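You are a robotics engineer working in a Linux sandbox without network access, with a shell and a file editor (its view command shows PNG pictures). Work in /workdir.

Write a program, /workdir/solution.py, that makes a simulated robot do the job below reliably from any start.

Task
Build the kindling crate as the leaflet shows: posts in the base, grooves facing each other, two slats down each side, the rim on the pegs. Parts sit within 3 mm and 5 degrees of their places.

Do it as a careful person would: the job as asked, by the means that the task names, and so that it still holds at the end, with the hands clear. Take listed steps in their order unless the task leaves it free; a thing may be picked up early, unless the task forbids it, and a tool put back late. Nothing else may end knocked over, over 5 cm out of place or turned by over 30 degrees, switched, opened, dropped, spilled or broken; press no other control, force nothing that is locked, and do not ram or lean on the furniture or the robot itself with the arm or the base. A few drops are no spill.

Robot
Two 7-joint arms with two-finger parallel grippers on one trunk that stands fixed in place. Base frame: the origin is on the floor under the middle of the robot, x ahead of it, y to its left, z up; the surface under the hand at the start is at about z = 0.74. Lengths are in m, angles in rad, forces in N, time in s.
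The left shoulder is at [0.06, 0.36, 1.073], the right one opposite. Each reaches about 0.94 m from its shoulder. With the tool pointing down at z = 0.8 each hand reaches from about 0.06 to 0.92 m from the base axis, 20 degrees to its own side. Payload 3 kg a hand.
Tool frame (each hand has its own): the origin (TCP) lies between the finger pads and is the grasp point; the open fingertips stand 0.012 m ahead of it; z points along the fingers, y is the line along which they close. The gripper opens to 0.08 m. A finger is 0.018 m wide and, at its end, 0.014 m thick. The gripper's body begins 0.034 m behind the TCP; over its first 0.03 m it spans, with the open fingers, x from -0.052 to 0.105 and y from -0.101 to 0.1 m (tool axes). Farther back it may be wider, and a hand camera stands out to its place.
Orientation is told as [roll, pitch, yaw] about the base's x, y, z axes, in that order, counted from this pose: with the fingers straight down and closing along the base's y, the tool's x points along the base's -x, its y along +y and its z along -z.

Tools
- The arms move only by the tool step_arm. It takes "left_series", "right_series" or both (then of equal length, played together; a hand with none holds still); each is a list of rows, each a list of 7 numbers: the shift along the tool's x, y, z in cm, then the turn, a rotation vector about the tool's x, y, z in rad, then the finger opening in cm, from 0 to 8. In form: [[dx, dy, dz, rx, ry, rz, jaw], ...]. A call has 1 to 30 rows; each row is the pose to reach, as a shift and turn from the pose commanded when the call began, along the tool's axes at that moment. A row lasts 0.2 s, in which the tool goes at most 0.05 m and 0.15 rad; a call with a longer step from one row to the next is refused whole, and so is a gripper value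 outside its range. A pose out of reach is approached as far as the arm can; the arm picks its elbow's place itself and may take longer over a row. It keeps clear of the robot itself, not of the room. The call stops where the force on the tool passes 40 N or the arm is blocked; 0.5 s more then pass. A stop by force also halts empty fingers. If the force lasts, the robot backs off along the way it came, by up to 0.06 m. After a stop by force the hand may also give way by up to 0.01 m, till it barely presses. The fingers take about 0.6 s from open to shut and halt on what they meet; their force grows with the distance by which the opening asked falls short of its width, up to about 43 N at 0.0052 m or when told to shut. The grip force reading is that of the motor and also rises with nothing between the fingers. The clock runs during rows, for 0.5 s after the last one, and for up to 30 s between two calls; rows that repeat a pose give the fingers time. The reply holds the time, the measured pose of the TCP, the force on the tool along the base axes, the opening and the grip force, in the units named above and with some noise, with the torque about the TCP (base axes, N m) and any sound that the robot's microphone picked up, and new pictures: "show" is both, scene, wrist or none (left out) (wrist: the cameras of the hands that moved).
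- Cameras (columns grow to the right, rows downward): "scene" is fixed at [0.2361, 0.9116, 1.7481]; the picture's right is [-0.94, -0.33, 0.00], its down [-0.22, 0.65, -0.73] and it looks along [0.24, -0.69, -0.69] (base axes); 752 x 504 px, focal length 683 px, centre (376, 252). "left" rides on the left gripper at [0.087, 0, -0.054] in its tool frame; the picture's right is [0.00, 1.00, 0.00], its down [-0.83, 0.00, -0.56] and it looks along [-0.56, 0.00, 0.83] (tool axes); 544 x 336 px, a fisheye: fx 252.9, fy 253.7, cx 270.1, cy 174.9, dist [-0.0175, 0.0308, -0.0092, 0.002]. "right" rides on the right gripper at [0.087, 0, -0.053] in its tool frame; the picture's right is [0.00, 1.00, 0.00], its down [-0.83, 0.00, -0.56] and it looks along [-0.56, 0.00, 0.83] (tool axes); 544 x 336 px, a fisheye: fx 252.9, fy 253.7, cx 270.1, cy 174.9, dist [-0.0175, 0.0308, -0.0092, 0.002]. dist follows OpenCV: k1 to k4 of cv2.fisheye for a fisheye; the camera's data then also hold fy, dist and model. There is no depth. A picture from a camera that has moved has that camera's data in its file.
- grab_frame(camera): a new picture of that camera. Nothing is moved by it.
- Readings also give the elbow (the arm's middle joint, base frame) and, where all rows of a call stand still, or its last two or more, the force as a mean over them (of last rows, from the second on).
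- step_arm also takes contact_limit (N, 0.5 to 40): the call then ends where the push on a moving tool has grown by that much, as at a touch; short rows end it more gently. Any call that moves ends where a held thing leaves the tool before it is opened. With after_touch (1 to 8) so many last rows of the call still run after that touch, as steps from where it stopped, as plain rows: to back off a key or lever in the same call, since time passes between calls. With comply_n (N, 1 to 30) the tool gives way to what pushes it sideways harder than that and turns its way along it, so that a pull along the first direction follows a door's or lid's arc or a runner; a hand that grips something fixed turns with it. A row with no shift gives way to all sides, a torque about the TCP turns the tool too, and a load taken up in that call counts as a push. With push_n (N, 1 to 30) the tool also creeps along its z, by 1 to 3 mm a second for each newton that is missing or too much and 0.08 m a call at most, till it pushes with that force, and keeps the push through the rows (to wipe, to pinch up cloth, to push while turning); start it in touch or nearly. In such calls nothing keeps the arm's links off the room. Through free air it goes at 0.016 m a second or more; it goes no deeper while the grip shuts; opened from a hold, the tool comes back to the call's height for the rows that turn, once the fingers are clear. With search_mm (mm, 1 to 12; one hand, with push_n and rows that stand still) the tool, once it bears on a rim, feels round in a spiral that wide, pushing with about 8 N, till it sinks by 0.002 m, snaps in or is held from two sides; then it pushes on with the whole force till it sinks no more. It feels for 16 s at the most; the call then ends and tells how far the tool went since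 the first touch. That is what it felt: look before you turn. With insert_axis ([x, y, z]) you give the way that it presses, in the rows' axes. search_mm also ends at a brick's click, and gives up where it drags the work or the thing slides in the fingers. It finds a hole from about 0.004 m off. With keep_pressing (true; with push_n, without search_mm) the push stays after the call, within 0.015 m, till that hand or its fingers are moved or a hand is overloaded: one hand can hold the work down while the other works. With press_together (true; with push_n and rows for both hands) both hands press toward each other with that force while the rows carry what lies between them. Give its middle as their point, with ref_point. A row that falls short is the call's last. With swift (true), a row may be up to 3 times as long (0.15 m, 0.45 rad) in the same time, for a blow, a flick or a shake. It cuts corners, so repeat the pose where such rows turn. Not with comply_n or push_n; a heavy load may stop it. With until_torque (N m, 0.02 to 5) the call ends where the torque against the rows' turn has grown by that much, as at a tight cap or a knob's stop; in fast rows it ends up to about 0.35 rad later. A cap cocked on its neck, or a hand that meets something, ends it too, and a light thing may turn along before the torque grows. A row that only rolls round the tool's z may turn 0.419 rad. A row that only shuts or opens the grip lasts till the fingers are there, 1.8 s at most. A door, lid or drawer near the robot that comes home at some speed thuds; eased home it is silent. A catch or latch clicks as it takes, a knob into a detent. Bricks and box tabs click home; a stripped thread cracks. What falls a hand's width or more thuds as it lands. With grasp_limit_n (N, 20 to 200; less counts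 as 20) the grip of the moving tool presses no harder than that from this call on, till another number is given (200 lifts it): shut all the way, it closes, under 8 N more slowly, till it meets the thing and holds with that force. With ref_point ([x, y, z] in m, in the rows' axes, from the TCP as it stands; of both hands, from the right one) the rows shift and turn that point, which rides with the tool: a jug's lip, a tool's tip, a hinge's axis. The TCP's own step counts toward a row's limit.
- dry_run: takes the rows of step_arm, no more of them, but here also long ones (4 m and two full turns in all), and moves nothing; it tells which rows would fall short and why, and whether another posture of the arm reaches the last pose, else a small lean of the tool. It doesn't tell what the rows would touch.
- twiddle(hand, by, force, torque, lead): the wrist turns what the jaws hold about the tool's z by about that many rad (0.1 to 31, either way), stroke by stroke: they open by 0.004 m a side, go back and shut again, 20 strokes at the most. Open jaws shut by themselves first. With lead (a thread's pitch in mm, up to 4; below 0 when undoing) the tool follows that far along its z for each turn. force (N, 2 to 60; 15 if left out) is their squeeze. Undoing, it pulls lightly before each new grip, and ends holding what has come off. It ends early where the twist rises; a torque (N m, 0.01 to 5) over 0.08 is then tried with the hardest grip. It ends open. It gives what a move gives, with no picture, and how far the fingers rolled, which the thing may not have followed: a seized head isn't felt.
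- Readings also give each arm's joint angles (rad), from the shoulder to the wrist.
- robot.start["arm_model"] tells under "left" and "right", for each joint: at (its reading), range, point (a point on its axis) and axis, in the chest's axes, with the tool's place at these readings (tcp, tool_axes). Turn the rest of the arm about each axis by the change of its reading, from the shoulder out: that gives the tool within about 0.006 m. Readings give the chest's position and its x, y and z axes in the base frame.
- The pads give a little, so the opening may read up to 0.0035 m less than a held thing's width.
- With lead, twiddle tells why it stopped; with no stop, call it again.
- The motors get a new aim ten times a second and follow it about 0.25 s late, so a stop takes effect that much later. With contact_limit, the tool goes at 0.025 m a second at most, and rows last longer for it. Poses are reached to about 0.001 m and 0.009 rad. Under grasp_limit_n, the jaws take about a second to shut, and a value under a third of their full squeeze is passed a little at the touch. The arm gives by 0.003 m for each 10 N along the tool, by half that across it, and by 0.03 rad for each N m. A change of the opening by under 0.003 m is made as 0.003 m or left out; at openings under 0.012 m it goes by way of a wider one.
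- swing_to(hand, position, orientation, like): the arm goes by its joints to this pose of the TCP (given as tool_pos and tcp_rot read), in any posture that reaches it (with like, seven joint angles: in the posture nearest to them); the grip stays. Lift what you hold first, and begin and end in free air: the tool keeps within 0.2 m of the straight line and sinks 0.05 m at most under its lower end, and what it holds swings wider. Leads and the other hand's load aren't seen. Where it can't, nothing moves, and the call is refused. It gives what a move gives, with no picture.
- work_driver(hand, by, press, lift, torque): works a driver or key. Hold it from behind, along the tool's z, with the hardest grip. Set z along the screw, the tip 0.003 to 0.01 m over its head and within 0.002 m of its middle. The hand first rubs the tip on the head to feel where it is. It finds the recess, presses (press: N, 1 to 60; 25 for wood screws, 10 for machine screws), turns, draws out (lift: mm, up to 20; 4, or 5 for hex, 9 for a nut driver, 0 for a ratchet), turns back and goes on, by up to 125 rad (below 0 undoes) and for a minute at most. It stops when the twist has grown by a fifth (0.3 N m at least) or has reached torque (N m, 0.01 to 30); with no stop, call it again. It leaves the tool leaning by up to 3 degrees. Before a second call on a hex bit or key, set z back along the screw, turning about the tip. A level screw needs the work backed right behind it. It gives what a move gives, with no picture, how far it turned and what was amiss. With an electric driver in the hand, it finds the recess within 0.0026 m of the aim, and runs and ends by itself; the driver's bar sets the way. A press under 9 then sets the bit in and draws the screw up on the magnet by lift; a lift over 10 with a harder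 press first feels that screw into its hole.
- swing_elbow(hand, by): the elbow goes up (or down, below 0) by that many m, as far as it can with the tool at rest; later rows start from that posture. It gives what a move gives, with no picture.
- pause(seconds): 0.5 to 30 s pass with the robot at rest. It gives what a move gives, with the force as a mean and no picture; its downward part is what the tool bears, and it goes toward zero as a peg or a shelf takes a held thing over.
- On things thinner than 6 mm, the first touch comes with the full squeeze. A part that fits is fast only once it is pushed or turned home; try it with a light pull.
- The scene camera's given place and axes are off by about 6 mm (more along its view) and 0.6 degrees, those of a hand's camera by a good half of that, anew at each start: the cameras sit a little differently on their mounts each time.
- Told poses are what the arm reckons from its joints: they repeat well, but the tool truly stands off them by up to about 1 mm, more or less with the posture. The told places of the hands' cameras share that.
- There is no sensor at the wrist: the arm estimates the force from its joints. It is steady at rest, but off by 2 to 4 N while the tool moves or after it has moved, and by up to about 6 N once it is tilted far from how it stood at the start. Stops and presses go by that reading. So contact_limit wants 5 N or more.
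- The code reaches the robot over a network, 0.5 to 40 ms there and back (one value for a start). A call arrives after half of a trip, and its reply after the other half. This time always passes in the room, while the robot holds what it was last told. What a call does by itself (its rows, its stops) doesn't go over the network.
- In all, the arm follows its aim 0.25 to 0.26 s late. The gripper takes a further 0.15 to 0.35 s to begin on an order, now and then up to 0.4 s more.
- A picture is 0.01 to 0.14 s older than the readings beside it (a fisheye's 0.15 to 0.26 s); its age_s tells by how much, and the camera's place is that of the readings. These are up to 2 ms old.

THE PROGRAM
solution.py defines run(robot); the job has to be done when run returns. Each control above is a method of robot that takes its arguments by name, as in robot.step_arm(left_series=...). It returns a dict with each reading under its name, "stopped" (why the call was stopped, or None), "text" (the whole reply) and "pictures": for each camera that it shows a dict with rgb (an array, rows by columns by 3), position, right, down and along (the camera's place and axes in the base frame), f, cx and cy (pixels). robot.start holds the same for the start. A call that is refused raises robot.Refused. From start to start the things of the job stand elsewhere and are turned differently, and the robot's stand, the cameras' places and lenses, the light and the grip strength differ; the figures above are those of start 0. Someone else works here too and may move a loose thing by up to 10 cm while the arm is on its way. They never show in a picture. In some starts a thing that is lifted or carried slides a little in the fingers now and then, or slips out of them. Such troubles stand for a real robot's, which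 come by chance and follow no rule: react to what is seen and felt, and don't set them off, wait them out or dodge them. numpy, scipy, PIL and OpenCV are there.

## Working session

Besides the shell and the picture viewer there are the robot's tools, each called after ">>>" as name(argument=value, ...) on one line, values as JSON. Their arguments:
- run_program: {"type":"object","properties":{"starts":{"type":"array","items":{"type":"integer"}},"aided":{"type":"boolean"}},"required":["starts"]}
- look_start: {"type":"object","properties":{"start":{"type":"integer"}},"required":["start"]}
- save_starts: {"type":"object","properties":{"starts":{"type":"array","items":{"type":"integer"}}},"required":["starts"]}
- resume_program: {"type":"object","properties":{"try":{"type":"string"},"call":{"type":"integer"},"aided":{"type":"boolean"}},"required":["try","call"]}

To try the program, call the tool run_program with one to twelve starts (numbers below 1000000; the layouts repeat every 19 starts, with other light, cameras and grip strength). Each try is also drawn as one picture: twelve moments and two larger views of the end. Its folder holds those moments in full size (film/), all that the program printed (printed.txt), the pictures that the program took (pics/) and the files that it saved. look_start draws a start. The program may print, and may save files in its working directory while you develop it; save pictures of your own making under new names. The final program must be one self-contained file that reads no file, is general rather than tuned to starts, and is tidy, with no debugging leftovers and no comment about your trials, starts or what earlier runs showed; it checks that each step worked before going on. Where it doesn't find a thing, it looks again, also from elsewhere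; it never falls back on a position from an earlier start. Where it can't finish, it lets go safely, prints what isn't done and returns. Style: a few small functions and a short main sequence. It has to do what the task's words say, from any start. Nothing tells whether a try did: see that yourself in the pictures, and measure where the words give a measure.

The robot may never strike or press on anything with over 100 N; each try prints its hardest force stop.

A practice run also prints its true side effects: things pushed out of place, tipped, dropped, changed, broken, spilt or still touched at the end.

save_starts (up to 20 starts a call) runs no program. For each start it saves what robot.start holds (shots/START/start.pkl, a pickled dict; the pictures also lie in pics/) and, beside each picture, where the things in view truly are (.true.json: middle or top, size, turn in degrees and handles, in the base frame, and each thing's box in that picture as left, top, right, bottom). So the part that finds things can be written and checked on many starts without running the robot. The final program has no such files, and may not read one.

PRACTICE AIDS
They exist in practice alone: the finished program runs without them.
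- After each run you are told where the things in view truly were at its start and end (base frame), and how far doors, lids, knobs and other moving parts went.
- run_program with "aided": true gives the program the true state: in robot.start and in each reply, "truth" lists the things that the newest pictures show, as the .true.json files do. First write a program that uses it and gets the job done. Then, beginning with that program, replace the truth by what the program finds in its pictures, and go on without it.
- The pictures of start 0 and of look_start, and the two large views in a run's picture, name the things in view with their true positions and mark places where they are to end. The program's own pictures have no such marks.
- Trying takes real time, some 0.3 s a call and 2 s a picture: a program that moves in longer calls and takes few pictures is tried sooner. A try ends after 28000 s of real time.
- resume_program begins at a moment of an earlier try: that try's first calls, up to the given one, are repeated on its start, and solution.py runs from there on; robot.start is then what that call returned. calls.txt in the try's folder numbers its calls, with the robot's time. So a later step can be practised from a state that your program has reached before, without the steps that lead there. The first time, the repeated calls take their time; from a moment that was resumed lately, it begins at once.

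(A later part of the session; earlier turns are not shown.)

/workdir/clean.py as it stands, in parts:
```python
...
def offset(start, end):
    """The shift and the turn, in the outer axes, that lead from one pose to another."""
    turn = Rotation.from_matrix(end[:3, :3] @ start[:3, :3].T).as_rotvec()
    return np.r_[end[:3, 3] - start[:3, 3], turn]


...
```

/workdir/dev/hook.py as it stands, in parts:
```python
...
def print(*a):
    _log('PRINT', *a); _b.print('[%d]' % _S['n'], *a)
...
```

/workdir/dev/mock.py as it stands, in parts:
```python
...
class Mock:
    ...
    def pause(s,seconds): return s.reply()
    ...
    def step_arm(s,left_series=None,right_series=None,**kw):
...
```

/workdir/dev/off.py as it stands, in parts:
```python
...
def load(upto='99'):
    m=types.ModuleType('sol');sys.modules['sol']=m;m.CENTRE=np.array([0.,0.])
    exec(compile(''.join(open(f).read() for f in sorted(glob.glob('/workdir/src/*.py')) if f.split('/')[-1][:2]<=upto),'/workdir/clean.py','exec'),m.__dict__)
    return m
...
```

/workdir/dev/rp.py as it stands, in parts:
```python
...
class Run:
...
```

```bash
cd /workdir && cat src/80_main.py dev/hook.py dev/ed.py dev/mock.py dev/rp.py
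```

```text
# ---------------------------------------------------------------- the order of work

PATIENCE = 14


def site_cost(job, where):
    """How hard the hardest slat's place is to reach with the base at this pose."""
    tools = [np.array(twins(RIM, raised(where @ slot.place, 0.02))) @ DOWN for slot in COURSES[1]]
    return max(min(hand.strain(both).min() for hand in job.hands) for both in tools)


def draw_base_in(job):
    """If the hands cannot reach all round the base, slides it a little nearer."""
    terrain, base = job.terrain(job.base), job.base
    shifts = [pose((-far * np.cos(angle), far * np.sin(angle), 0))
              for far, angle in product((0.042, 0.03), np.radians([0, 20, -20, 40, -40]))]
    for goal in (shift @ base.pose for shift in shifts):
        clear = terrain.headroom(carry(raised(goal, 2 * MM), BASE.points), 3).min() > 0
        if clear and site_cost(job, goal) < site_cost(job, base.pose) - 0.6:
            pick = best_pick(base, job.hands, terrain, [Stop(goal)])
            if np.isfinite(pick.cost):
                grip(job, pick)
                pick.hand.move(goal @ pick.tool, GENTLE, contact_limit=2 * TOUCH)
                pick.hand.set_jaw(pick.opening)
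                base.pose = goal
                return confirm(job, base, [view(job, pick.hand, facing(goal[:3, 3], 0, 15, 0.3))])


def goals_for(job, shape):
    """The next open places in the crate for a part of this shape."""
    slots = next(filter(None, ([slot for slot in job.open_slots(course) if slot.shape is shape] for course in COURSES)))
    return [Stop(where, 0, slot) for slot in slots for where in twins(shape, raised(job.seat(slot), hang(slot)))]


def detours_for(job, part):
    return waystations(part.shape, job.hands, goals_for(job, part.shape), job.terrain(part), job.terrain(part, True))


def shut_in(job, part):
    """Whether the crate's walls, once built, would leave no room to grip the part."""
    walls = Terrain(job.fixtures, [job.base, *job.walls()])
    return part.shape is not POST and not np.isfinite(best_pick(part, job.hands, walls).cost)


def choose_pick(job, slots):
    """First any part that would be shut in; else the one that is the easiest to bring to one of the slots."""
    def cheapest(parts, stops_for):
        picks = [best_pick(part, job.hands, job.terrain(part), stops_for(part)) for part in parts]
        return min([Pick(np.inf), *picks], key=lambda pick: pick.cost)

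    rescue = cheapest([part for part in job.loose() if shut_in(job, part)], lambda part: detours_for(job, part))
    if np.isfinite(rescue.cost):
        return rescue
    due = [part for part in job.loose() if any(slot.shape is part.shape for slot in slots)]
    pick = cheapest(due, lambda part: goals_for(job, part.shape))
    if pick.cost > 2.5 * HANDLING:
        pick = min(pick, cheapest(due, lambda part: detours_for(job, part)), key=lambda pick: pick.cost)
    if not np.isfinite(pick.cost):
        raise Setback("no part that is needed can be gripped")
    return pick


def deliver(job, hand, slots):
    """Puts the held part into one of the slots or, if it must wait or be gripped anew, on the bench."""
    terrain = job.terrain()

    def cost(stop):
        return holding_cost(terrain, hand, stop.pose) + stop.onward

    stops = [goal for goal in goals_for(job, hand.load.shape) if goal.slot in slots]
    if all(cost(stop) > HANDLING for stop in stops):
        stops += detours_for(job, hand.load) + laybys(hand.load, terrain)
    stop = min(stops, key=cost)
    if not np.isfinite(cost(stop)):
        raise Setback(f"there is no room to put a {hand.load.shape.name} down")
    (insert if stop.slot else set_down)(job, hand, stop)


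def work_on(job):
    """Moves one part toward its place."""
    if len(job.open_slots(SOCKETS)) == 4:
        draw_base_in(job)
    pick = choose_pick(job, job.due())
    pick_up(job, pick)
    for _ in range(4):
        try:
            return deliver(job, pick.hand, job.due())
        except Snag as snag:
            print(f"Looking again: {snag}.")
            inspect_load(job, pick.hand)
    raise Setback(f"a {pick.part.shape.name} has to be gripped anew")


def free_hand(job, hand):
    """Puts down whatever the hand still holds."""
    hand.read(hand.robot.pause(seconds=1.5))
    if not hand.lost_hold():
        inspect_load(job, hand)
        return deliver(job, hand, [])
    if hand.opening > EMPTY:
        hand.move(at_height(hand.aim, BENCH_Z + 0.02), GENTLE, contact_limit=TOUCH)
    job.parts.remove(hand.load)
    hand.load = None
    hand.set_jaw(hand.opening + JAW_GAP)


def fill_one(job):
    """Works until one more slot is filled; False if that keeps failing."""
    slots = job.due()
    for _ in range(PATIENCE):
        try:
            if job.holder():
                free_hand(job, job.holder())
            if job.stale:
                take_stock(job)
            if job.due() == slots:
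                work_on(job)
        except Setback as setback:
            print(f"Trying again: {setback}.")
            job.stale = True
        if job.due() != slots:
            return True
    return False


def run(robot):
    job = Job(robot)
    while job.due() and fill_one(job):
        pass
    for hand in job.hands:
        travel(job, hand, hand.home, 0)


# ======== dev hook
import time as _time, pickle as _pickle, traceback as _tb, builtins as _b
np.set_printoptions(precision=2, suppress=True, linewidth=200)
_L = open('log.txt', 'w'); _S = dict(n=0, t=0, truth=None, pics=0); _REC = []; _META = {}
def _log(*a):
    _b.print('[%d %.0fs]' % (_S['n'], _S['t']), *a, file=_L, flush=True)
def print(*a):
    _log('PRINT', *a); _b.print('[%d]' % _S['n'], *a)
def _o(a, b): return np.round(offset(a, b) * 1000, 1)
def _p(a): return '(%.4f %.4f %.4f | %.1f %.1f %.1f)' % (*a[:3, 3], *Rotation.from_matrix(a[:3, :3]).as_euler('xyz', degrees=True))
class _Robot:
    def __init__(s, r): s.r = r; s.start = r.start; s.Refused = r.Refused
    def __getattr__(s, k):
        def f(**kw):
            _S['n'] += 1
            o = getattr(s.r, k)(**kw)
            _S['t'] = o.get('t', _S['t']); _S['last'] = o if 't' in o else _S.get('last')
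            if o.get('truth'): _S['truth'] = o['truth']
            if o.get('stopped'): _log('STOPPED', o['stopped'])
            for l in o['text'].split('\n'):
                if l.split(':')[0] not in o and l != 'taken' and l.strip(): _log('TEXT', l[:200])
            if 'sound' in o: _log('SOUND', o['sound'])
            if 'contact_limit' in kw:
                h = 'left' if 'left_series' in kw else 'right'
                _log('   guarded', len(kw[h + '_series']), 'pos', o[h + '_tool_pos'], 'F', o[h + '_ft_force'], 'w', o[h + '_gripper_width'])
            return o
        return f
_si = Shot.__init__
def _shot_init(s, hand, picture, opening):
    _si(s, hand, picture, opening); _S['pics'] += 1; s.id = _S['pics']
    _META[s.id] = dict({k: v for k, v in picture.items() if k != 'rgb'}, hand=hand.name, opening=opening, cast=hand.cast, call=_S['n'], truth=_S['truth'], aim=hand.aim, read=hand.tool)
Shot.__init__ = _shot_init
def _snap(p): return (p.shape.name, p.pose.copy(), p.play, p.held, bool(p.slot))
def _wrap(name, before=None, after=None):
    f = globals()[name]
    def g(*a, **k):
        c = before(*a, **k) if before else None
        r = None
        try:
            r = f(*a, **k); return r
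        finally:
            if after: after(c, r, *a, **k)
    globals()[name] = g
def _rb(part, shots, others, *a, **k):
    _REC.append(dict(kind='refit', n=_S['n'], part=_snap(part), shots=[(s.id, s.hand.mount) for s in shots], others=[_snap(o) for o in others if o is not part])); return part.pose
def _ra(c, r, part, shots, *a, **k):
    _REC[-1]['out'] = part.pose
    if not _S.get('quiet'): _log('  refit#%d' % (len(_REC) - 1), part.shape.name, 'held' if part.held else '', [s.id for s in shots], 'sup %.2f' % (r or 0), _o(c, part.pose))
_wrap('refit', _rb, _ra)
def _cb(job, shots, *a):
    _REC.append(dict(kind='crate', n=_S['n'], shots=[(s.id, s.hand.mount) for s in shots], others=[_snap(o) for o in job.parts])); return job.base.pose
def _ca(c, r, job, shots, *a):
    _REC[-1]['outs'] = [_snap(o) for o in job.parts]
    fr = [job.base] + [p for p in job.parts if p.slot in SOCKETS]
    h = np.concatenate([edge_hits(p, shots, job.parts)[0] for p in fr])
    _log('  crate#%d' % (len(_REC) - 1), [s.id for s in shots], 'hits %.2f/%d' % (h.mean(), len(h)), _o(c, job.base.pose), *[_o(p.slot.place, p.local)[[0, 1, 5]] for p in fr[1:]])
_wrap('measure_crate', _cb, _ca)
def _sb(job, *a): _S['quiet'] = True; _S['job'] = job; _log('TAKE STOCK from shot', _S['pics'] + 1)
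def _sa(c, r, job, *a):
    _S['quiet'] = False
    _REC.append(dict(kind='stock', n=_S['n'], others=[_snap(o) for o in job.parts], fixtures=job.fixtures.astype(np.float16), mounts=[h.mount for h in job.hands]))
    for p in job.parts:
        if not p.slot: _log('   ', p.shape.name, _p(p.pose), 'held' * p.held)
    _log('    stock#%d mounts' % (len(_REC) - 1), *[_o(MOUNT, h.mount) for h in job.hands])
_wrap('take_stock', _sb, _sa)
_wrap('grip', lambda job, k: _log('PICK', k.part.shape.name, _p(k.part.pose), k.hand.name, 'cost %.1f' % k.cost, 'grasp', _p(k.tool @ DOWN)),
      lambda c, r, job, k: _log('  gripped w', k.hand.opening, 'F', _S['last'][k.hand.name + '_gripper_force']))
_wrap('insert', lambda job, h, s: _log('INSERT', s.slot.shape.name, s.slot.place[:3, 3] * 1000, h.name, 'polar', h.to_polar(s.pose @ inv(h.load.pose))))
_wrap('set_down', lambda job, h, s: _log('SET DOWN', h.load.shape.name, _p(s.pose), h.name, 'onward %.1f' % s.onward))
def _ha(c, r, job, hand, shot):
    _, px, nm, ol = seen_edges(hand.load, shot, shot.camera, [], True)
    (a, cl), (b, _) = (edge_gaps(s, px, nm, ol, 5) for s in (hand.load_shots[0], shot)); k = (abs(nm[:, 1]) > .7) & (cl > .5)
    _REC.append(dict(kind='slid', n=_S['n'], part=_snap(hand.load), out=hand.load.pose, shots=[(s.id, s.hand.mount) for s in (hand.load_shots[0], shot)], others=[]))
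    _log('  slid#%d' % (len(_REC) - 1), r, [hand.load_shots[0].id, shot.id], k.sum(), np.percentile(abs(b - a)[k], [30, 65, 90]) if k.any() else '')
_wrap('has_slid', None, _ha)
_wrap('inspect_load', lambda job, h: h.load.pose, lambda c, r, job, h: _log('  INSPECT', _o(c, h.load.pose), _truth(h)))
_wrap('adopt', lambda job, sl, shots: _REC.append(dict(kind='adopt', n=_S['n'], part=_snap(Part(sl.shape, job.seat(sl))), out=job.seat(sl), shots=[(s.id, s.hand.mount) for s in shots], others=[_snap(o) for o in job.parts])),
      lambda c, r, job, sl, shots: _log('  adopt#%d' % (len(_REC) - 1), r, _S.get('agr')))
_wrap('agreement', None, lambda c, r, parts, *a: _S.update(agr='%.2f %s' % (r, _o(parts[0].slot.place, parts[0].local) if parts[0].slot else '')))
def _truth(h):
    T = [t for t in _S['truth'] or [] if h.load and t['name'].endswith(h.load.shape.name)]
    if not T: return ''
    t = min(T, key=lambda t: norm(t['centre'] - h.tool[:3, 3])); w = h.tool @ h.load.pose
    return 'true-est %s tilt %s/%.1f' % (np.round((carry(inv(h.tool), np.array(t['centre'])) - h.load.pose[:3, 3]) * 1000, 1), t['tilt'], np.degrees(np.arccos(abs(w[2, 2]))))
_wrap('check_load', None, lambda c, r, job, h, s: _log('     load', _truth(h)))
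PATIENCE = 4
_run = run
def run(robot):
    t0 = _time.time(); c0 = _time.process_time()
    try: _run(_Robot(robot))
    except Exception: print(_tb.format_exc()[-900:])
    finally:
        _b.print('calls', _S['n'], 'pics', _S['pics'], 'real %.0f cpu %.0f' % (_time.time() - t0, _time.process_time() - c0), 'seated', sum(bool(p.slot) for p in _S['job'].parts))
        _pickle.dump((_META, _REC), open('rec.pkl', 'wb'))
def sub(p,*pairs):
    p='/workdir/'+p;s=open(p).read()
    for a,b in zip(pairs[::2],pairs[1::2]):
        if isinstance(a,tuple):
            i=s.index(a[0]);j=s.index(a[1],i) if a[1] else len(s);s=s[:i]+b+s[j:]
        else:
            assert a in s,(p,a);s=s.replace(a,b)
    open(p,'w').write(s)
"""Kinematic mock with a box renderer: checks program logic only."""
import sys,os,types,pickle,numpy as np,cv2
sys.path.insert(0,'/workdir/dev')
from lay import truth
from off import true_parts
from numpy.linalg import inv,norm
from scipy.spatial.transform import Rotation as Rot
class Refused(Exception): pass
class Mock:
    Refused=Refused
    def __init__(s,m,st,event=None):
        s.m=m;d=pickle.load(open(f'/workdir/shots/{st}/start.pkl','rb'));s.parts=true_parts(m,truth(st));s.t=0;s.rng=np.random.default_rng(st);s.event=event;s.warned=set()
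        s.tool={h:m.pose(d[h+'_tool_pos'])@m.DOWN for h in('left','right')};s.jaw={h:.08 for h in s.tool};s.held={h:None for h in s.tool}
        s.cam={h:{k:v for k,v in d['pictures'][h].items() if k!='rgb'} for h in s.tool};s.rays={};s.n=0;s.grips=0
        s.mount={h:m.MOUNT@m.pose(s.rng.normal(0,.002,3),s.rng.normal(0,.004,3)) for h in s.tool}
        for h,c in s.cam.items():
            v,u=np.indices((336,544));x=(u-c['cx'])/c['f'];y=(v-c['cy'])/c['fy'];r=np.hypot(x,y)+1e-9;a=np.linspace(0,1.6,999)
            t=np.interp(r,a*np.polyval(np.r_[c['dist'][::-1],1],a*a),a);s.rays[h]=np.dstack([x/r*np.sin(t),y/r*np.sin(t),np.cos(t)]).reshape(-1,3).astype(np.float32)
        s.start=dict(s.reply(),pictures={h:s.pic(h) for h in s.tool});s.start['chest position']=d['chest position']
        s.hands={h:m.Hand(s,h,k) for h,k in(('left',1),('right',-1))}
    def pic(s,h):
        m=s.m;C=s.tool[h]@s.mount[h];R=s.rays[h]@C[:3,:3].T.astype(np.float32);e=C[:3,3]
        z=np.where(R[:,2]<-.01,(.74-e[2])/np.minimum(R[:,2],-.01),9);P=e+R*z[:,None]
        im=np.where(((abs(P[:,0]-.61)<.4)&(abs(P[:,1])<.7)&(z<9))[:,None],np.float32([60,110,180]),np.float32([140,130,125]))
        for i,p in enumerate(s.parts):
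            c=p.pose[:3,3]-e;rad=norm(p.shape.half);k=np.nonzero(R@(c/norm(c))>(np.sqrt(1-(rad/norm(c))**2) if norm(c)>rad else -1))[0]
            r=(R[k]@p.pose[:3,:3]+1e-9).T;o=m.carry(inv(p.pose),e)
            for b in p.shape.boxes:
                lo=(b[:3]-o)[:,None]/r;hi=(b[3:]-o)[:,None]/r;a=np.minimum(lo,hi);en=a.max(0);ok=(en<np.maximum(lo,hi).min(0))&(en>0)&(en<z[k])
                z[k[ok]]=en[ok];hz=e[2]+en[ok]*R[k[ok],2]
                im[k[ok]]=(np.array([.6,.78,1])[a[:,ok].argmax(0)]*(.6+.04*(i%3) if p.shape is m.POST else .82+.07*(i%3))*(.8+np.clip(hz-.74,0,.13)*2))[:,None]*[225,190,150]
        im=im.reshape(336,544,3);im[-14:]=200;im=cv2.GaussianBlur(im,(0,0),.8).astype(np.uint8);T=s.tool[h]@m.MOUNT
        s.n+=1;cv2.imwrite('pics/%03d_%s.png'%(max(s.n-2,0),h),im[...,::-1])
        return dict(s.cam[h],rgb=im,position=T[:3,3],right=T[:3,0],down=T[:3,1],along=T[:3,2])
    def reply(s,stopped=None):
        o=dict(t=s.t,stopped=stopped,text='')
        for h,T in s.tool.items():
            o.update({h+'_tool_pos':T[:3,3].round(4).tolist(),h+'_tcp_rot':Rot.from_matrix((T@s.m.DOWN)[:3,:3]).as_euler('xyz').tolist(),h+'_gripper_width':s.jaw[h],h+'_gripper_force':0,h+'_ft_force':[0,0,0]})
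        return o
    def warn(s,*a):
        if (s.grips,a[:2]) not in s.warned: s.warned.add((s.grips,a[:2]));s.m.print('MOCK',*a)
    def grab_frame(s,camera): return dict(stopped=None,text='taken',pictures={camera:s.pic(camera)})
    def pause(s,seconds): return s.reply()
    def inside(s,P,p,shrink=0):
        q=s.m.carry(inv(p.pose),P)[:,None];return ((q>p.shape.boxes[:,:3]+shrink)&(q<p.shape.boxes[:,3:]-shrink)).all(2).any(1)
    def step_arm(s,left_series=None,right_series=None,**kw):
        m=s.m;h='left' if left_series else 'right';rows=left_series or right_series;T0=s.tool[h];assert 1<=len(rows)<=30
        for r in rows:
            T=T0@m.pose(np.array(r[:3])/100,r[3:6]);s.t+=.2
            if not m.near(T,s.tool[h],.05,.15) or not 0<=r[6]<=8: raise Refused(str(m.offset(T,s.tool[h])))
            if not .22<norm(s.hands[h].wrists(T[None])[0]-s.hands[h].shoulder)<.717: s.warn('reach',h,T[:3,3]);break
            s.tool[h]=T;j=r[6]/100
            if s.held[h] and j>s.jaw[h]:
                p=s.held[h][0];s.held[h]=None
                if p.shape is m.SHORT and abs(p.pose[2,3]-.783)<.002: p.pose=m.at_height(p.pose,.78)
            if not s.held[h]:
                y=np.linspace(-.5,.5,161)*s.jaw[h];s.jaw[h]=j
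                for p in s.parts if j==0 else ():
                    k=sum(s.inside(m.carry(T,np.c_[y*0+x,y,y*0+z]),p) for x in(-.0085,.0085) for z in(.005,.0115))>0
                    if k.any():
                        L=inv(T)@p.pose;ax=abs(L[1,:3]).argmax();n=L[:3,ax]*np.sign(L[1,ax]);w=np.ptp(y[k])
                        L=m.pose(turn=np.cross(n,(0,1,0))/np.sinc(np.arccos(min(n[1],1))/np.pi))@m.pose((0,-(y[k].max()+y[k].min())/2,0))@L
                        if p.shape in(m.LONG,m.SHORT) and ax==1: w=.012;L[1,3]=0
                        s.held[h]=[p,L];s.jaw[h]=w;s.grips+=1
            if s.held[h]: s.held[h][0].pose=T@s.held[h][1]
            skin=m.carry(T,m.hand_skin(round(s.jaw[h],3)));load=s.held[h] and s.held[h][0]
            for p in s.parts:
                if p is not load and norm(p.pose[:3,3]-T[:3,3])<.3:
                    if s.inside(skin,p,.0003).any(): s.warn('hand hits',p.shape.name,T[:3,3])
                    if load and s.inside(m.carry(load.pose,load.shape.points),p,.0025).any(): s.warn('load hits',p.shape.name,T[:3,3])
            if skin[:,2].min()<.74: s.warn('hand hits','bench')
            O=s.tool['left' if h=='right' else 'right']
            if norm(O[:3,3]-T[:3,3])<.3 and norm(skin[::3,None]-m.carry(O,m.hand_skin(.08))[::3],axis=2).min()<.03: s.warn('hands','close')
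            if s.event and s.event(s,h): return s.reply('lost')
        return s.reply()
    def score(s):
        m=s.m;b=[p for p in s.parts if p.shape is m.BASE][0]
        return sum(any(p.shape is sl.shape and any(m.near(w,b.pose@sl.place,.003,.087) for w in m.twins(p.shape,p.pose)) for p in s.parts) for c in m.COURSES for sl in c)
def go(st,event=None,prep=None,tag=''):
    d=f'/workdir/runs/mock{st}{tag}';os.system(f'rm -rf {d};mkdir -p {d}/pics');os.chdir(d)
    m=types.ModuleType('sol');sys.modules['sol']=m;exec(compile(open('/workdir/solution.py').read(),'/workdir/solution.py','exec'),m.__dict__)
    r=Mock(m,st,event)
    if prep: prep(r)
    m.run(r);print('== start',st,tag,'score',r.score(),flush=True)
if __name__=='__main__':
    for st in sys.argv[1:]: go(int(st))
from off import *
import cv2,json,os
from mont import mont
class Run:
    def __init__(s,name,m=None):
        s.m=m or load();s.dir=f'/workdir/runs/{name}';s.meta,s.rec=pickle.load(open(s.dir+'/rec.pkl','rb'))
        fs=sorted([f for f in glob.glob(s.dir+'/pics/*.png') if not os.path.basename(f).startswith('000')],key=lambda f:int(os.path.basename(f).split('_')[0]))
        assert len(fs)==len(s.meta),(len(fs),len(s.meta))
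        s.files=dict(zip(sorted(s.meta),fs));s.shapes={k.name:k for k in s.m.KIT}
        s.mounts=dict(zip(('left','right'),[r for r in s.rec if r['kind']=='stock'][-1]['mounts']))
    def shot(s,i,mount=None):
        d=dict(s.meta[i]);d['rgb']=cv2.imread(s.files[i])[...,::-1];h=H(s.m,d['hand']);h.cast=d['cast'];h.mount=s.mounts[d['hand']] if mount is None else mount
        o=s.m.Shot(h,d,d['opening']);o.id=i;return o
    def part(s,t):
        p=s.m.Part(s.shapes[t[0]],t[1],t[2]);p.held=t[3];p.slot=t[4] or None;return p
    def get(s,k):
        r=s.rec[k];return (s.part(r['part']) if 'part' in r else None),[s.shot(*x) for x in r.get('shots',[])],[s.part(o) for o in r.get('outs',r['others'])]
    def pics(s,k,scale=2):
        p,shots,o=s.get(k)
        if p: p.pose=s.rec[k]['out'];o=o+[p]
        return [draw(s.m,x,o,scale) for x in shots]
if __name__=='__main__':
    r=Run(sys.argv[1]);ims=sum([r.pics(int(k)) for k in sys.argv[2:]],[])
    mont(ims,2 if len(ims)>1 else 1,'../view/a.png',1 if len(ims)<3 else .75)
```

```bash
cd /workdir && ls runs | tail -50; ls runs/013_start15; cat dev/off.py dev/lay.py dev/mont.py; nproc; free -g; df -h /workdir
```

```text
004_start0
005_start0
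006_start1
006_start10
006_start12
006_start15
006_start17
006_start3
006_start5
006_start7
006_start8
006_start9
007_start0
007_start1
007_start6
008_start6
009_start6
010_start0
010_start3
010_start6
010_start8
011_start0
011_start1
011_start3
011_start6
012_start11
012_start13
012_start2
012_start4
012_start5
012_start6
012_start7
012_start9
013_start0
013_start1
013_start12
013_start15
013_start3
013_start6
mock0
mock1
mock10
mock12
mock15
mock16
mock3
mock4
mock6
mock7
mock8
calls.txt
film
film.png
log.txt
pics
printed.txt
rec.pkl
solution.py
import sys,glob,pickle,types,time
import numpy as np
np.set_printoptions(precision=2,suppress=True,linewidth=190)
def load(upto='99'):
    m=types.ModuleType('sol');sys.modules['sol']=m;m.CENTRE=np.array([0.,0.])
    exec(compile(''.join(open(f).read() for f in sorted(glob.glob('/workdir/src/*.py')) if f.split('/')[-1][:2]<=upto),'/workdir/clean.py','exec'),m.__dict__)
    return m
NAMES={'crate base':'BASE','crate rim':'RIM','grooved post':'POST','long slat':'LONG','short slat':'SHORT'}
def true_parts(m,T):
    return [m.Part(getattr(m,NAMES[t['name']]),m.pose(t['centre'],(0,0,np.radians(t['yaw']))),m.ON_BENCH) for t in T if t['name'] in NAMES]
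class H:
    def __init__(s,m,n): s.mount=m.MOUNT.copy();s.name=n
def survey(m,st):
    S=pickle.load(open(f'/workdir/runs/006_start{st}/shots.pkl','rb'))[:19]
    hands={n:H(m,n) for n in('left','right')}
    hands['left'].cast=m.colour_cast(S[0]);hands['right'].cast=m.colour_cast(S[1])
    return hands,[m.Shot(hands[s['hand']],s,.08) for s in S if s['hand']!='scene'],S[0]['truth']
def draw(m,shot,parts,scale=2,fine=True):
    import cv2
    im=cv2.resize(np.ascontiguousarray(255*shot.layers[...,2::-1]**(1/m.GAMMA)).astype(np.uint8),None,fx=scale,fy=scale,interpolation=cv2.INTER_CUBIC)
    for p in parts:
        pts,px,n,o=m.seen_edges(p,shot,shot.camera,parts,fine)
        if not len(px): continue
        g,c=m.edge_gaps(shot,px,n,o,2)
        for q,gg,cc in zip(px,g,c):
            cv2.circle(im,tuple(((q+.5)*scale*16-8).astype(int)),20,(0,200,0) if abs(gg)<.9 and cc>.5 else (0,0,255),-1,cv2.LINE_AA,4)
    return im
STARTS=[1,3,5,7,8,9,10,12,15,17]
import json,pickle,numpy as np,cv2
def truth(s):
    out={}
    for c in ['scene','left','right']:
        for t in json.load(open(f'/workdir/shots/{s}/pics/000_{c}.true.json'))['things']:
            out[(t['name'],tuple(t['centre']))]=t
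    return list(out.values())
if __name__=='__main__':
    ims=[]
    for s in range(20):
        T=truth(s); d=pickle.load(open(f'shots/{s}/start.pkl','rb'))
        sz={}
        for t in T: sz.setdefault(t['name'],[]).append((tuple(t['size']),t['tilt'],tuple(t['foot_top_z'])))
        b=[t for t in T if t['name']=='crate base'][0]
        print(s,b['centre'],b['yaw'],{k:(len(v),set(v)) for k,v in sz.items()} if s<3 else {k[:7]:(len(v),[x[0] for x in set(v)]) for k,v in sz.items()},b['foot_top_z'], d['pictures']['scene']['position'],d['pictures']['left']['f'])
        im=np.full((300,400,3),255,np.uint8)
        for t in T:
            c=np.array(t['centre'][:2]);a=np.radians(t['yaw']);R=np.array([[np.cos(a),-np.sin(a)],[np.sin(a),np.cos(a)]])
            P=c+(np.array([[1,1],[1,-1],[-1,-1],[-1,1]])*np.array(t['size'][:2])/2)@R.T
            px=np.stack([200-P[:,1]*330,330-P[:,0]*330],1)
            cv2.polylines(im,[(px*16).astype(np.int32)],True,{'crate base':(0,0,255),'crate rim':(0,150,0)}.get(t['name'],(0,0,0)),1,cv2.LINE_AA,4)
        cv2.putText(im,str(s),(5,20),0,.7,(0,0,0));cv2.rectangle(im,(0,0),(399,299),(128,128,128))
        ims.append(im)
    cv2.imwrite('view/lay.png',np.vstack([np.hstack(ims[i*4:i*4+4]) for i in range(5)]))
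import sys,pickle,cv2,numpy as np
def mont(ims,cols,out,scale=1):
    ims=[cv2.resize(i,None,fx=scale,fy=scale,interpolation=cv2.INTER_CUBIC if scale>1 else cv2.INTER_AREA) for i in ims]
    while len(ims)%cols: ims.append(ims[0]*0)
    cv2.imwrite(out,np.vstack([np.hstack(ims[i:i+cols]) for i in range(0,len(ims),cols)]))
if __name__=='__main__':
    S=pickle.load(open(sys.argv[1]+'/shots.pkl','rb'))
    idx=eval(sys.argv[2]) if len(sys.argv)>2 else range(len(S))
    ims=[]
    for i in idx:
        im=np.ascontiguousarray(S[i]['rgb'][:,:,::-1]);cv2.putText(im,str(i),(3,15),0,.5,(0,255,255));ims.append(im)
    mont(ims,int(sys.argv[3]) if len(sys.argv)>3 else 3,'/workdir/view/m.png',float(sys.argv[4]) if len(sys.argv)>4 else 1)
2
               total        used        free      shared  buff/cache   available
Mem:               3           0           3           0           0           3
Swap:              0           0           0
Filesystem      Size  Used Avail Use% Mounted on
/dev/vda        252G  2.5G   79G   4% /
```

```bash
cd /workdir && cut -c1-220 runs/013_start15/printed.txt | tail -40; grep -n "PRINT\|STOPPED\|TEXT" runs/013_start15/log.txt | cut -c1-200 | tail -40
```

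```text
[188] Trying again: the left hand fell short.
[211] Trying again: the left hand fell short.
[246] Looking again: a short slat slid in the fingers.
[277] Trying again: the left hand fell short.
[339] Looking again: a short slat slid in the fingers.
[395] Trying again: the left hand fell short.
[417] Trying again: a long slat is not where it was.
[442] Trying again: a long slat is not where it was.
[466] Trying again: a long slat is not where it was.
calls 469 pics 143 real 1654 cpu 49 seated 9
115:[188 377s] PRINT Trying again: the left hand fell short.
130:[211 427s] PRINT Trying again: the left hand fell short.
150:[246 498s] PRINT Looking again: a short slat slid in the fingers.
171:[277 573s] PRINT Trying again: the left hand fell short.
210:[339 690s] PRINT Looking again: a short slat slid in the fingers.
250:[395 800s] PRINT Trying again: the left hand fell short.
261:[417 846s] PRINT Trying again: a long slat is not where it was.
272:[442 907s] PRINT Trying again: a long slat is not where it was.
283:[466 960s] PRINT Trying again: a long slat is not where it was.
```

```bash
cd /workdir && sed -n '105,131p;166,171p;244,262p' runs/013_start15/log.txt | cut -c1-200; sed -n '184,190p' runs/013_start15/calls.txt | cut -c1-250;  sed -n '207,213p' runs/013_start15/calls.txt | cut -c1-250
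```

```text
[176 351s]    guarded 20 pos [0.5108, 0.1101, 0.8776] F [-0.6, -0.3, 0.1] w 0.0115
[177 356s]    guarded 20 pos [0.5229, 0.1063, 0.878] F [0.7, -0.9, -0.4] w 0.0115
[178 359s]    guarded 12 pos [0.5241, 0.106, 0.8711] F [0.3, 0.5, 0.8] w 0.0115
[179 359s]   slid#59 False [47, 50] 8 [0.03 0.14 0.22]
[180 362s]    guarded 15 pos [0.5241, 0.1063, 0.7961] F [0.8, -1.5, -0.5] w 0.0115
[181 364s]    guarded 4 pos [0.5241, 0.106, 0.7918] F [0.1, 0.3, 2.8] w 0.0115
[187 372s]   crate#60 [51, 52] hits 0.90/994 [ 0.1 -0.1  0.  -0.3 -0.4 -0.3] [-0.1 -0.  -1.8] [-0.  -0.4  2.5] [ 0.2 -0.3  5.1] [ 0.4  0.2 -5. ]
[187 372s]   adopt#61 True 0.78 [ 0.4  0.4  0.5 -5.3  0.7  3.1]
[187 372s] PICK long slat (0.5112 -0.1795 0.7621 | -0.0 0.1 102.5) left cost 4.9 grasp (0.0090 -0.0000 0.0120 | 0.0 20.0 180.0)
[188 377s]   gripped w 0.0254 F 0.0
[188 377s] PRINT Trying again: the left hand fell short.
[188 377s] TAKE STOCK from shot 53
[206 411s]     base (0.5877 0.0883 0.7490 | 0.0 0.1 83.5) 
[206 411s]     rim (0.6438 0.4094 0.7480 | -0.1 0.0 74.5) 
[206 411s]     long slat (0.5113 -0.1801 0.7622 | -0.0 -0.0 102.5) 
[206 411s]     long slat (0.5804 -0.1459 0.7621 | -0.0 -0.0 86.0) 
[206 411s]     long slat (0.6264 -0.1645 0.7620 | 0.0 0.0 95.2) 
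[206 411s]     short slat (0.5963 -0.3644 0.7622 | -0.0 -0.0 109.3) 
[206 411s]     short slat (0.8575 -0.2967 0.7619 | -0.0 0.0 105.3) 
[206 411s]     short slat (0.7585 -0.2031 0.7620 | -0.0 0.0 135.4) 
[206 411s]     short slat (0.7563 0.0189 0.7618 | -0.0 0.0 142.8) 
[206 411s]     stock#71 mounts [ 1.1  0.5  3.1 -6.8 -2.5 -1.9] [-1.4 -2.6 -2.4  0.1 -4.6  1.3]
[206 411s] PICK long slat (0.5113 -0.1801 0.7622 | -0.0 -0.0 102.5) left cost 4.9 grasp (0.0090 0.0000 0.0120 | 0.0 20.0 180.0)
[210 426s]   refit#72 long slat  [61] sup 0.89 [-0.9  0.2 -0.2 -0.2  0.  -2.8]
[211 427s]   gripped w 0.0254 F 0.0
[211 427s] PRINT Trying again: the left hand fell short.
[211 427s] TAKE STOCK from shot 62
[271 555s]   crate#94 [79, 80] hits 0.90/1236 [ 0.6 -0.9  0.7 -3.1 -1.8  0.9] [ 0.3 -0.3 13. ] [-0.3 -0.2 -7.2] [-0.  -0.2 -2.7] [ 0.6  0.5 -6.1]
[271 555s]   adopt#95 True 0.70 [  0.2  -1.5   0.7  -1.7   1.8 -11.5]
[271 555s] PICK short slat (0.7565 0.0194 0.7621 | -0.0 -0.0 142.9) left cost 5.3 grasp (0.0160 -0.0000 0.0180 | 0.0 -0.0 180.0)
[276 572s]   refit#96 short slat  [81] sup 0.69 [ 0.  -0.9 -0.1 -0.   0.  -6.7]
[277 573s]   gripped w 0.0256 F 0.1
[277 573s] PRINT Trying again: the left hand fell short.
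[384 776s]    guarded 6 pos [0.5212, 0.0709, 0.8397] F [-1.9, 0.0, 1.2] w 0.0115
[385 778s]    guarded 4 pos [0.5211, 0.0717, 0.8355] F [-2.3, 1.2, 2.5] w 0.0115
[391 785s]   crate#133 [115, 116] hits 0.88/802 [-0.5 -1.   0.2 -0.9  2.7 -0.4] [ 0.1  0.3 -2.6] [ 0.1  0.2 -6.3] [ 0.1 -0.2  5. ] [-0.2 -0.3  3.2]
[391 785s]   adopt#134 True 0.82 [ 0.4 -0.5  0.6 -4.7  3.5 -5.7]
[391 785s] PICK long slat (0.5806 -0.1457 0.7622 | -0.0 0.0 86.2) left cost 4.3 grasp (0.0160 -0.0000 0.0070 | 0.0 20.0 180.0)
[395 800s]   gripped w 0.0265 F 0.2
[395 800s] PRINT Trying again: the left hand fell short.
[395 800s] TAKE STOCK from shot 117
[413 833s]     base (0.5888 0.0885 0.7489 | 0.0 0.0 83.9) 
[413 833s]     rim (0.6439 0.4094 0.7480 | -0.1 -0.0 74.5) 
[413 833s]     short slat (0.8576 -0.2963 0.7620 | -0.0 0.0 105.2) 
[413 833s]     short slat (0.7563 0.0190 0.7620 | -0.0 0.0 142.8) 
[413 833s]     long slat (0.5805 -0.1458 0.7622 | -0.0 0.0 86.0) 
[413 833s]     stock#140 mounts [ 1.1  0.5  3.1 -6.8 -2.5 -1.9] [-1.4 -2.6 -2.4  0.1 -4.6  1.3]
[413 833s] PICK long slat (0.5805 -0.1458 0.7622 | -0.0 0.0 86.0) left cost 4.3 grasp (0.0160 -0.0000 0.0070 | 0.0 20.0 180.0)
[417 846s]   refit#141 long slat  [125] sup 0.00 [0. 0. 0. 0. 0. 0.]
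[417 846s]   gripped w 0.0265 F 0.1
[417 846s] PRINT Trying again: a long slat is not where it was.
[417 846s] TAKE STOCK from shot 126
184 368.8 s step_arm
185 368.8 s grab_frame
186 371.7 s step_arm
187 371.7 s grab_frame
188 376.9 s step_arm
189 381.4 s step_arm
190 383.1 s step_arm
207 418.3 s step_arm
208 422.8 s step_arm
209 425.7 s step_arm
210 425.7 s grab_frame
211 426.6 s step_arm
212 431.2 s step_arm
213 433.1 s step_arm
```

```bash
cd /workdir && cat > solution.py <<'E'
def run(robot):
    print(robot.start["text"][:900])
    for k in range(3):
        r = robot.pause(seconds=0.5)
        print(r["t"], r["left_tool_pos"], r["left_tcp_rot"], r["left_joint angles"], r["left_ft_force"])
E
cd dev && python - <<'E'
from rp import *
r=Run('013_start15');m=r.m
for i in (61,81):
    d=r.meta[i];print(d['call'],d['aim'][:3,3].round(4),d['read'][:3,3].round(4), m.offset(d['aim'],d['read'])*1000)
E
```

```text
210 [0.63 0.05 0.9 ] [0.63 0.05 0.9 ] [ 0.47  3.41 -0.06  0.79 -1.6   3.22]
276 [0.77 0.09 0.9 ] [0.77 0.09 0.9 ] [-0.52  0.2  -0.61  3.21 -3.57  2.87]
```

>>> resume_program(try="013_start15", call=211)

```text
start 15: the program ran to its end; ended at 430 s after 3 calls; force stops 0; side effects: none; picture: runs/014_start15/film.png
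truly, at the start (base frame, m): crate base middle [0.588, 0.091, 0.749], turned -97.0 degrees; grooved post middle [0.348, 0.228, 0.803], turned -49.0 degrees; grooved post middle [0.483, 0.287, 0.803], turned -32.0 degrees; grooved post middle [0.3, 0.401, 0.803], turned 94.0 degrees; grooved post middle [0.444, 0.381, 0.803], turned -56.0 degrees; long slat middle [0.511, -0.179, 0.762], turned -78.0 degrees; long slat middle [0.326, 0.047, 0.762], turned -96.0 degrees; long slat middle [0.581, -0.145, 0.762], turned 86.0 degrees; long slat middle [0.627, -0.163, 0.762], turned -85.0 degrees; short slat middle [0.757, 0.02, 0.762], turned 143.0 degrees; short slat middle [0.758, -0.202, 0.762], turned 135.0 degrees; short slat middle [0.858, -0.296, 0.762], turned -75.0 degrees; short slat middle [0.597, -0.363, 0.762], turned 109.0 degrees; crate rim middle [0.644, 0.411, 0.748], turned 74.0 degrees; leaflet middle [0.931, 0.159, 0.873], turned -85.0 degrees
truly, at the end (base frame, m): crate base middle [0.588, 0.09, 0.749], turned -96.0 degrees; grooved post middle [0.642, -0.017, 0.805], turned 84.0 degrees; grooved post middle [0.512, -0.002, 0.805], turned -6.0 degrees; grooved post middle [0.535, 0.197, 0.805], turned -97.0 degrees; grooved post middle [0.664, 0.182, 0.805], turned 174.0 degrees; long slat middle [0.511, -0.179, 0.762], turned -78.0 degrees; long slat middle [0.523, 0.097, 0.78], turned -96.0 degrees; long slat middle [0.581, -0.145, 0.762], turned 86.0 degrees; long slat middle [0.627, -0.163, 0.762], turned -85.0 degrees; short slat middle [0.757, 0.02, 0.762], turned 143.0 degrees; short slat middle [0.758, -0.202, 0.762], turned 135.0 degrees; short slat middle [0.858, -0.296, 0.762], turned -75.0 degrees; short slat middle [0.597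, -0.363, 0.762], turned 109.0 degrees; crate rim middle [0.644, 0.411, 0.748], turned 74.0 degrees; leaflet middle [0.931, 0.159, 0.873], turned -85.0 degrees
t: 426.6
left_tool_pos: [0.6317, 0.0498, 0.9021]
left_tcp_rot: [0.002, 0.347, -1.016]
left_ft_force: [-1.0, 0.0, 0.6]
left_ft_torque: [0.04, -0.05, 0.05]
left_gripper_width: 0.0254
left_gripper_force: 0.1
left_joint angles: [2.859, -1.463, -1.566, 1.381, -1.435, 1.943, 0.089]
left_elbow: [0.3851, 0.3689, 1.1081]
left hand out of reach, approached as far as the arm can: row 2 (row 2: joint 1 at its end (1 is at the shoulder); short by 0.008 m and 0.017 rad)
right_tool_pos: [0.389, -0.5855, 1.1002]
right_tcp_rot: [0.002, -0.002, 0.183]
right_ft_force: [-1.5, -0.7, 0.9]
right_ft_torque: [-0.01, -0.15, -0.07]
right_gripper_width: 0.08
right_gripper_force: 0.1
right_joint angles: [0.168, -0.625, -0.668, 2.463, -0.394, 1.22, -0.445]
right_elbow: [-0.062, -0.4321, 1.367]
left joints allow a turn about the tool's z of: [3.665, -1.92]
chest position: [-0.0001, 0.0001, 1.0729]
chest axes: [[1.0, 0
427.6 [0.6317, 0.0498, 0.9022] [0.002, 0.347, -1.016] [2.859, -1.461, -1.566, 1.381, -1.435, 1.943, 0.089] [-1.0, 0.2, 0.7]
428.6 [0.6316, 0.0498, 0.9022] [0.002, 0.347, -1.016] [2.859, -1.461, -1.566, 1.381, -1.435, 1.943, 0.089] [-1.0, 0.1, 0.7]
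429.6 [0.6316, 0.0498, 0.9022] [0.002, 0.347, -1.016] [2.859, -1.461, -1.566, 1.381, -1.435, 1.943, 0.089] [-1.0, 0.1, 0.6]
```

```bash
cd /workdir && tail -8 runs/014_start15/printed.txt | cut -c1-200; python - <<'E'
import pickle,numpy as np
np.set_printoptions(precision=3,suppress=True)
d=pickle.load(open('shots/15/start.pkl','rb'))
print([k for k in d])
for h in ('left','right'):
    a=d['arm_model'][h]
    print(h,{k:v for k,v in a.items() if k!='joints'})
    for j in a.get('joints',[]): print(j)
E
cat > solution.py <<'E'
import numpy as np
def show(r):
    print(r["t"], r["left_tool_pos"], r["left_tcp_rot"], r["left_joint angles"], r["left_elbow"], r["stopped"], [(k, v) for k, v in r.items() if "reach" in k or "elbow " in k])
def run(robot):
    print([k for k in robot.start])
    r = robot.swing_elbow(hand="left", by=0.05); show(r)
    print([l for l in r["text"].split("\n") if not l.startswith(("left_", "right_", "chest"))])
    r = robot.swing_elbow(hand="left", by=0.3); show(r)
    print([l for l in r["text"].split("\n") if not l.startswith(("left_", "right_", "chest"))])
    r = robot.swing_elbow(hand="left", by=0.3); show(r)
    print([l for l in r["text"].split("\n") if not l.startswith(("left_", "right_", "chest"))])
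    for k in range(3):
        r = robot.step_arm(left_series=[[0,0,0,0,0,0,2.5]]*10); show(r)
    for k in range(3):
        r = robot.step_arm(left_series=[[0,0,-i,0,0,0,2.5] for i in (1,2,3,4,5,4,3,2,1,0)]); show(r)
    for k in range(3):
        r = robot.step_arm(left_series=[[0,0,0,0,0,0.1*i,2.5] for i in range(1,11)]); show(r)
    for k in range(4):
        r = robot.step_arm(left_series=[[0,0,0,0,0,-0.1*i,2.5] for i in range(1,11)]); show(r)
E
```

```text
right_joint angles: [0.168, -0.625, -0.668, 2.463, -0.394, 1.22, -0.445]
right_elbow: [-0.062, -0.4321, 1.367]
left joints allow a turn about the tool's z of: [3.665, -1.92]
chest position: [-0.0001, 0.0001, 1.0729]
chest axes: [[1.0, 0
427.6 [0.6317, 0.0498, 0.9022] [0.002, 0.347, -1.016] [2.859, -1.461, -1.566, 1.381, -1.435, 1.943, 0.089] [-1.0, 0.2, 0.7]
428.6 [0.6316, 0.0498, 0.9022] [0.002, 0.347, -1.016] [2.859, -1.461, -1.566, 1.381, -1.435, 1.943, 0.089] [-1.0, 0.1, 0.7]
429.6 [0.6316, 0.0498, 0.9022] [0.002, 0.347, -1.016] [2.859, -1.461, -1.566, 1.381, -1.435, 1.943, 0.089] [-1.0, 0.1, 0.6]
['stopped', 'text', 't', 'left_tool_pos', 'left_tcp_rot', 'left_ft_force', 'left_ft_torque', 'left_gripper_width', 'left_gripper_force', 'left_joint angles', 'left_elbow', 'right_tool_pos', 'right_tcp_rot', 'right_ft_force', 'right_ft_torque', 'right_gripper_width', 'right_gripper_force', 'right_joint angles', 'right_elbow', 'chest position', 'chest axes', 'pictures', 'arm_model']
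left {'at': [0.08814, 0.01868, 0.02304, 2.14885, -0.00105, 0.97407, 0.11118], 'range': [[-2.86234, 2.86234], [-1.72788, 1.72788], [-2.86234, 2.86234], [0.10472, 3.03687], [-2.86234, 2.86234], [-0.57596, 3.12414], [-3.64774, 2.07694]], 'point': [[0.06, 0.36, 0.0], [0.06, 0.36, 0.0], [0.0659, 0.3595, 0.3159], [0.1479, 0.3503, 0.3144], [0.5096, 0.3099, 0.1668], [0.5096, 0.3099, 0.1668], [0.5971, 0.3001, 0.0598]], 'axis': [[0.0, 0.0, -1.0], [0.0881, 0.9961, 0.0], [-0.0187, 0.0016, -0.9998], [0.1109, 0.9938, -0.0004], [-0.822, 0.092, 0.562], [0.1115, 0.9938, 0.0004], [-0.0001, -0.0004, 1.0]], 'slides': [False, False, False, False, False, False, False], 'tcp': [0.5971, 0.3002, -0.0402], 'tool_axes': [[-1.0, 0.0005, -0.0001], [0.0005, 1.0, 0.0004], [0.0001, 0.0004, -1.0]]}
right {'at': [0.25813, -0.23126, 0.12601, 2.34118, 0.03072, 1.03079, 0.3625], 'range': [[-2.86234, 2.86234], [-1.72788, 1.72788], [-2.86234, 2.86234], [0.10472, 3.03687], [-2.86234, 2.86234], [-0.57596, 3.12414], [-3.64774, 2.07694]], 'point': [[0.06, -0.36, 0.0], [0.06, -0.36, 0.0], [-0.01, -0.3785, 0.3076], [0.0643, -0.3481, 0.3263], [0.4108, -0.2134, 0.1994], [0.4108, -0.2134, 0.1994], [0.493, -0.1823, 0.0923]], 'axis': [[0.0, 0.0, 1.0], [-0.2552, 0.9669, 0.0], [-0.2216, -0.0585, 0.9734], [-0.3714, 0.928, -0.0288], [0.8013, 0.3048, -0.5147], [-0.3569, 0.9342, -0.0025], [0.0002, -0.0026, -1.0]], 'slides': [False, False, False, False, False, False, False], 'tcp': [0.493, -0.1826, -0.0077], 'tool_axes': [[-1.0, -0.0023, -0.0002], [-0.0023, 1.0, -0.0026], [0.0002, -0.0026, -1.0]]}
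```

>>> resume_program(try="013_start15", call=211)

```text
start 15: the program ran to its end; ended at 456 s after 16 calls; force stops 0; side effects: none; picture: runs/015_start15/film.png
truly, at the start (base frame, m): crate base middle [0.588, 0.091, 0.749], turned -97.0 degrees; grooved post middle [0.348, 0.228, 0.803], turned -49.0 degrees; grooved post middle [0.483, 0.287, 0.803], turned -32.0 degrees; grooved post middle [0.3, 0.401, 0.803], turned 94.0 degrees; grooved post middle [0.444, 0.381, 0.803], turned -56.0 degrees; long slat middle [0.511, -0.179, 0.762], turned -78.0 degrees; long slat middle [0.326, 0.047, 0.762], turned -96.0 degrees; long slat middle [0.581, -0.145, 0.762], turned 86.0 degrees; long slat middle [0.627, -0.163, 0.762], turned -85.0 degrees; short slat middle [0.757, 0.02, 0.762], turned 143.0 degrees; short slat middle [0.758, -0.202, 0.762], turned 135.0 degrees; short slat middle [0.858, -0.296, 0.762], turned -75.0 degrees; short slat middle [0.597, -0.363, 0.762], turned 109.0 degrees; crate rim middle [0.644, 0.411, 0.748], turned 74.0 degrees; leaflet middle [0.931, 0.159, 0.873], turned -85.0 degrees
truly, at the end (base frame, m): crate base middle [0.588, 0.09, 0.749], turned -96.0 degrees; grooved post middle [0.642, -0.017, 0.805], turned 84.0 degrees; grooved post middle [0.512, -0.002, 0.805], turned -6.0 degrees; grooved post middle [0.535, 0.197, 0.805], turned -97.0 degrees; grooved post middle [0.664, 0.182, 0.805], turned 174.0 degrees; long slat middle [0.511, -0.179, 0.762], turned -78.0 degrees; long slat middle [0.523, 0.097, 0.78], turned -96.0 degrees; long slat middle [0.581, -0.145, 0.762], turned 86.0 degrees; long slat middle [0.627, -0.163, 0.762], turned -85.0 degrees; short slat middle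 [0.757, 0.02, 0.762], turned 143.0 degrees; short slat middle [0.758, -0.202, 0.762], turned 135.0 degrees; short slat middle [0.858, -0.296, 0.762], turned -75.0 degrees; short slat middle [0.597, -0.363, 0.762], turned 109.0 degrees; crate rim middle [0.644, 0.411, 0.748], turned 74.0 degrees; leaflet middle [0.931, 0.159, 0.873], turned -85.0 degrees
.9022] [0.002, 0.347, -1.016] [2.859, -1.44, -1.588, 1.381, -1.41, 1.925, 0.087] [0.384, 0.368, 1.113] None [('left hand out of reach, approached as far as the arm can', 'row 1')]
['t: 429.1', 'left hand out of reach, approached as far as the arm can: row 1']
431.6 [0.6317, 0.0498, 0.9022] [0.002, 0.347, -1.016] [2.859, -1.44, -1.588, 1.381, -1.41, 1.925, 0.087] [0.384, 0.368, 1.113] None []
434.1 [0.6317, 0.0498, 0.9022] [0.002, 0.347, -1.016] [2.859, -1.44, -1.588, 1.381, -1.41, 1.925, 0.087] [0.384, 0.368, 1.113] None []
436.7 [0.6317, 0.0498, 0.9022] [0.002, 0.347, -1.016] [2.859, -1.44, -1.588, 1.381, -1.41, 1.925, 0.087] [0.384, 0.368, 1.113] None []
437.4 [0.632, 0.0498, 0.9031] [0.001, 0.349, -1.016] [2.859, -1.438, -1.588, 1.379, -1.408, 1.927, 0.086] [0.384, 0.368, 1.113] None [('left hand out of reach, approached as far as the arm can', 'row 1 (row 1: joint 1 at its end (1 is at the shoulder); short by 0.009 m and 0.0 rad)')]
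438.1 [0.6318, 0.0499, 0.9041] [0.001, 0.349, -1.016] [2.859, -1.436, -1.587, 1.379, -1.408, 1.927, 0.086] [0.384, 0.368, 1.114] None [('left hand out of reach, approached as far as the arm can', 'row 1 (row 1: joint 1 at its end (1 is at the shoulder); short by 0.009 m and 0.0 rad)')]
438.8 [0.6318, 0.0497, 0.9051] [0.001, 0.349, -1.016] [2.861, -1.435, -1.587, 1.379, -1.407, 1.929, 0.086] [0.384, 0.368, 1.114] None [('left hand out of reach, approached as far as the arm can', 'row 1 (row 1: joint 1 at its end (1 is at the shoulder); short by 0.009 m and 0.0 rad)')]
441.3 [0.6318, 0.0497, 0.9055] [-0.292, 0.188, -2.047] [2.857, -1.452, -1.567, 1.384, -1.431, 1.941, -0.915] [0.384, 0.369, 1.111] None []
443.8 [0.6314, 0.0497, 0.9054] [-0.314, -0.145, -2.995] [2.855, -1.454, -1.566, 1.382, -1.424, 1.941, -1.915] [0.3839, 0.3688, 1.11] None []
446.3 [0.6319, 0.0505, 0.9056] [-0.052, -0.342, 2.274] [2.855, -1.452, -1.567, 1.382, -1.426, 1.941, -2.915] [0.3839, 0.369, 1.1108] None []
448.8 [0.6319, 0.0496, 0.9055] [-0.316, -0.143, -2.995] [2.859, -1.419, -1.602, 1.381, -1.386, 1.913, -1.918] [0.383, 0.368, 1.1181] None []
451.4 [0.632, 0.0497, 0.9053] [-0.288, 0.185, -2.038] [2.854, -1.426, -1.595, 1.388, -1.396, 1.913, -0.908] [0.3842, 0.3698, 1.1169] None []
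453.9 [0.6322, 0.0502, 0.9049] [0.002, 0.346, -1.01] [2.857, -1.428, -1.595, 1.382, -1.398, 1.918, 0.089] [0.384, 0.369, 1.1159] None []
456.4 [0.6319, 0.05, 0.9057] [0.297, 0.178, 0.01] [2.857, -1.41, -1.611, 1.388, -1.382, 1.906, 1.086] [0.3829, 0.3691, 1.1199] None []
```

```bash
cd /workdir && head -7 runs/015_start15/printed.txt | cut -c1-500; grep -l "swing_to" runs/*/solution.py dev/*.py | head
```

```text
['stopped', 'text', 't', 'left_tool_pos', 'left_tcp_rot', 'left_ft_force', 'left_ft_torque', 'left_gripper_width', 'left_gripper_force', 'left_joint angles', 'left_elbow', 'left hand out of reach, approached as far as the arm can', 'right_tool_pos', 'right_tcp_rot', 'right_ft_force', 'right_ft_torque', 'right_gripper_width', 'right_gripper_force', 'right_joint angles', 'right_elbow', "left joints allow a turn about the tool's z of", 'chest position', 'chest axes', 'pictures', 'arm_model']
427.5 [0.6317, 0.0498, 0.9022] [0.002, 0.347, -1.016] [2.859, -1.44, -1.588, 1.381, -1.41, 1.925, 0.087] [0.384, 0.368, 1.113] None [('left hand out of reach, approached as far as the arm can', 'row 1')]
['t: 427.5', 'left hand out of reach, approached as far as the arm can: row 1']
428.3 [0.6316, 0.0498, 0.9021] [0.002, 0.347, -1.016] [2.859, -1.44, -1.588, 1.381, -1.41, 1.925, 0.087] [0.384, 0.368, 1.113] None [('left hand out of reach, approached as far as the arm can', 'row 1')]
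['t: 428.3', 'left hand out of reach, approached as far as the arm can: row 1']
429.1 [0.6317, 0.0498, 0.9022] [0.002, 0.347, -1.016] [2.859, -1.44, -1.588, 1.381, -1.41, 1.925, 0.087] [0.384, 0.368, 1.113] None [('left hand out of reach, approached as far as the arm can', 'row 1')]
['t: 429.1', 'left hand out of reach, approached as far as the arm can: row 1']
```

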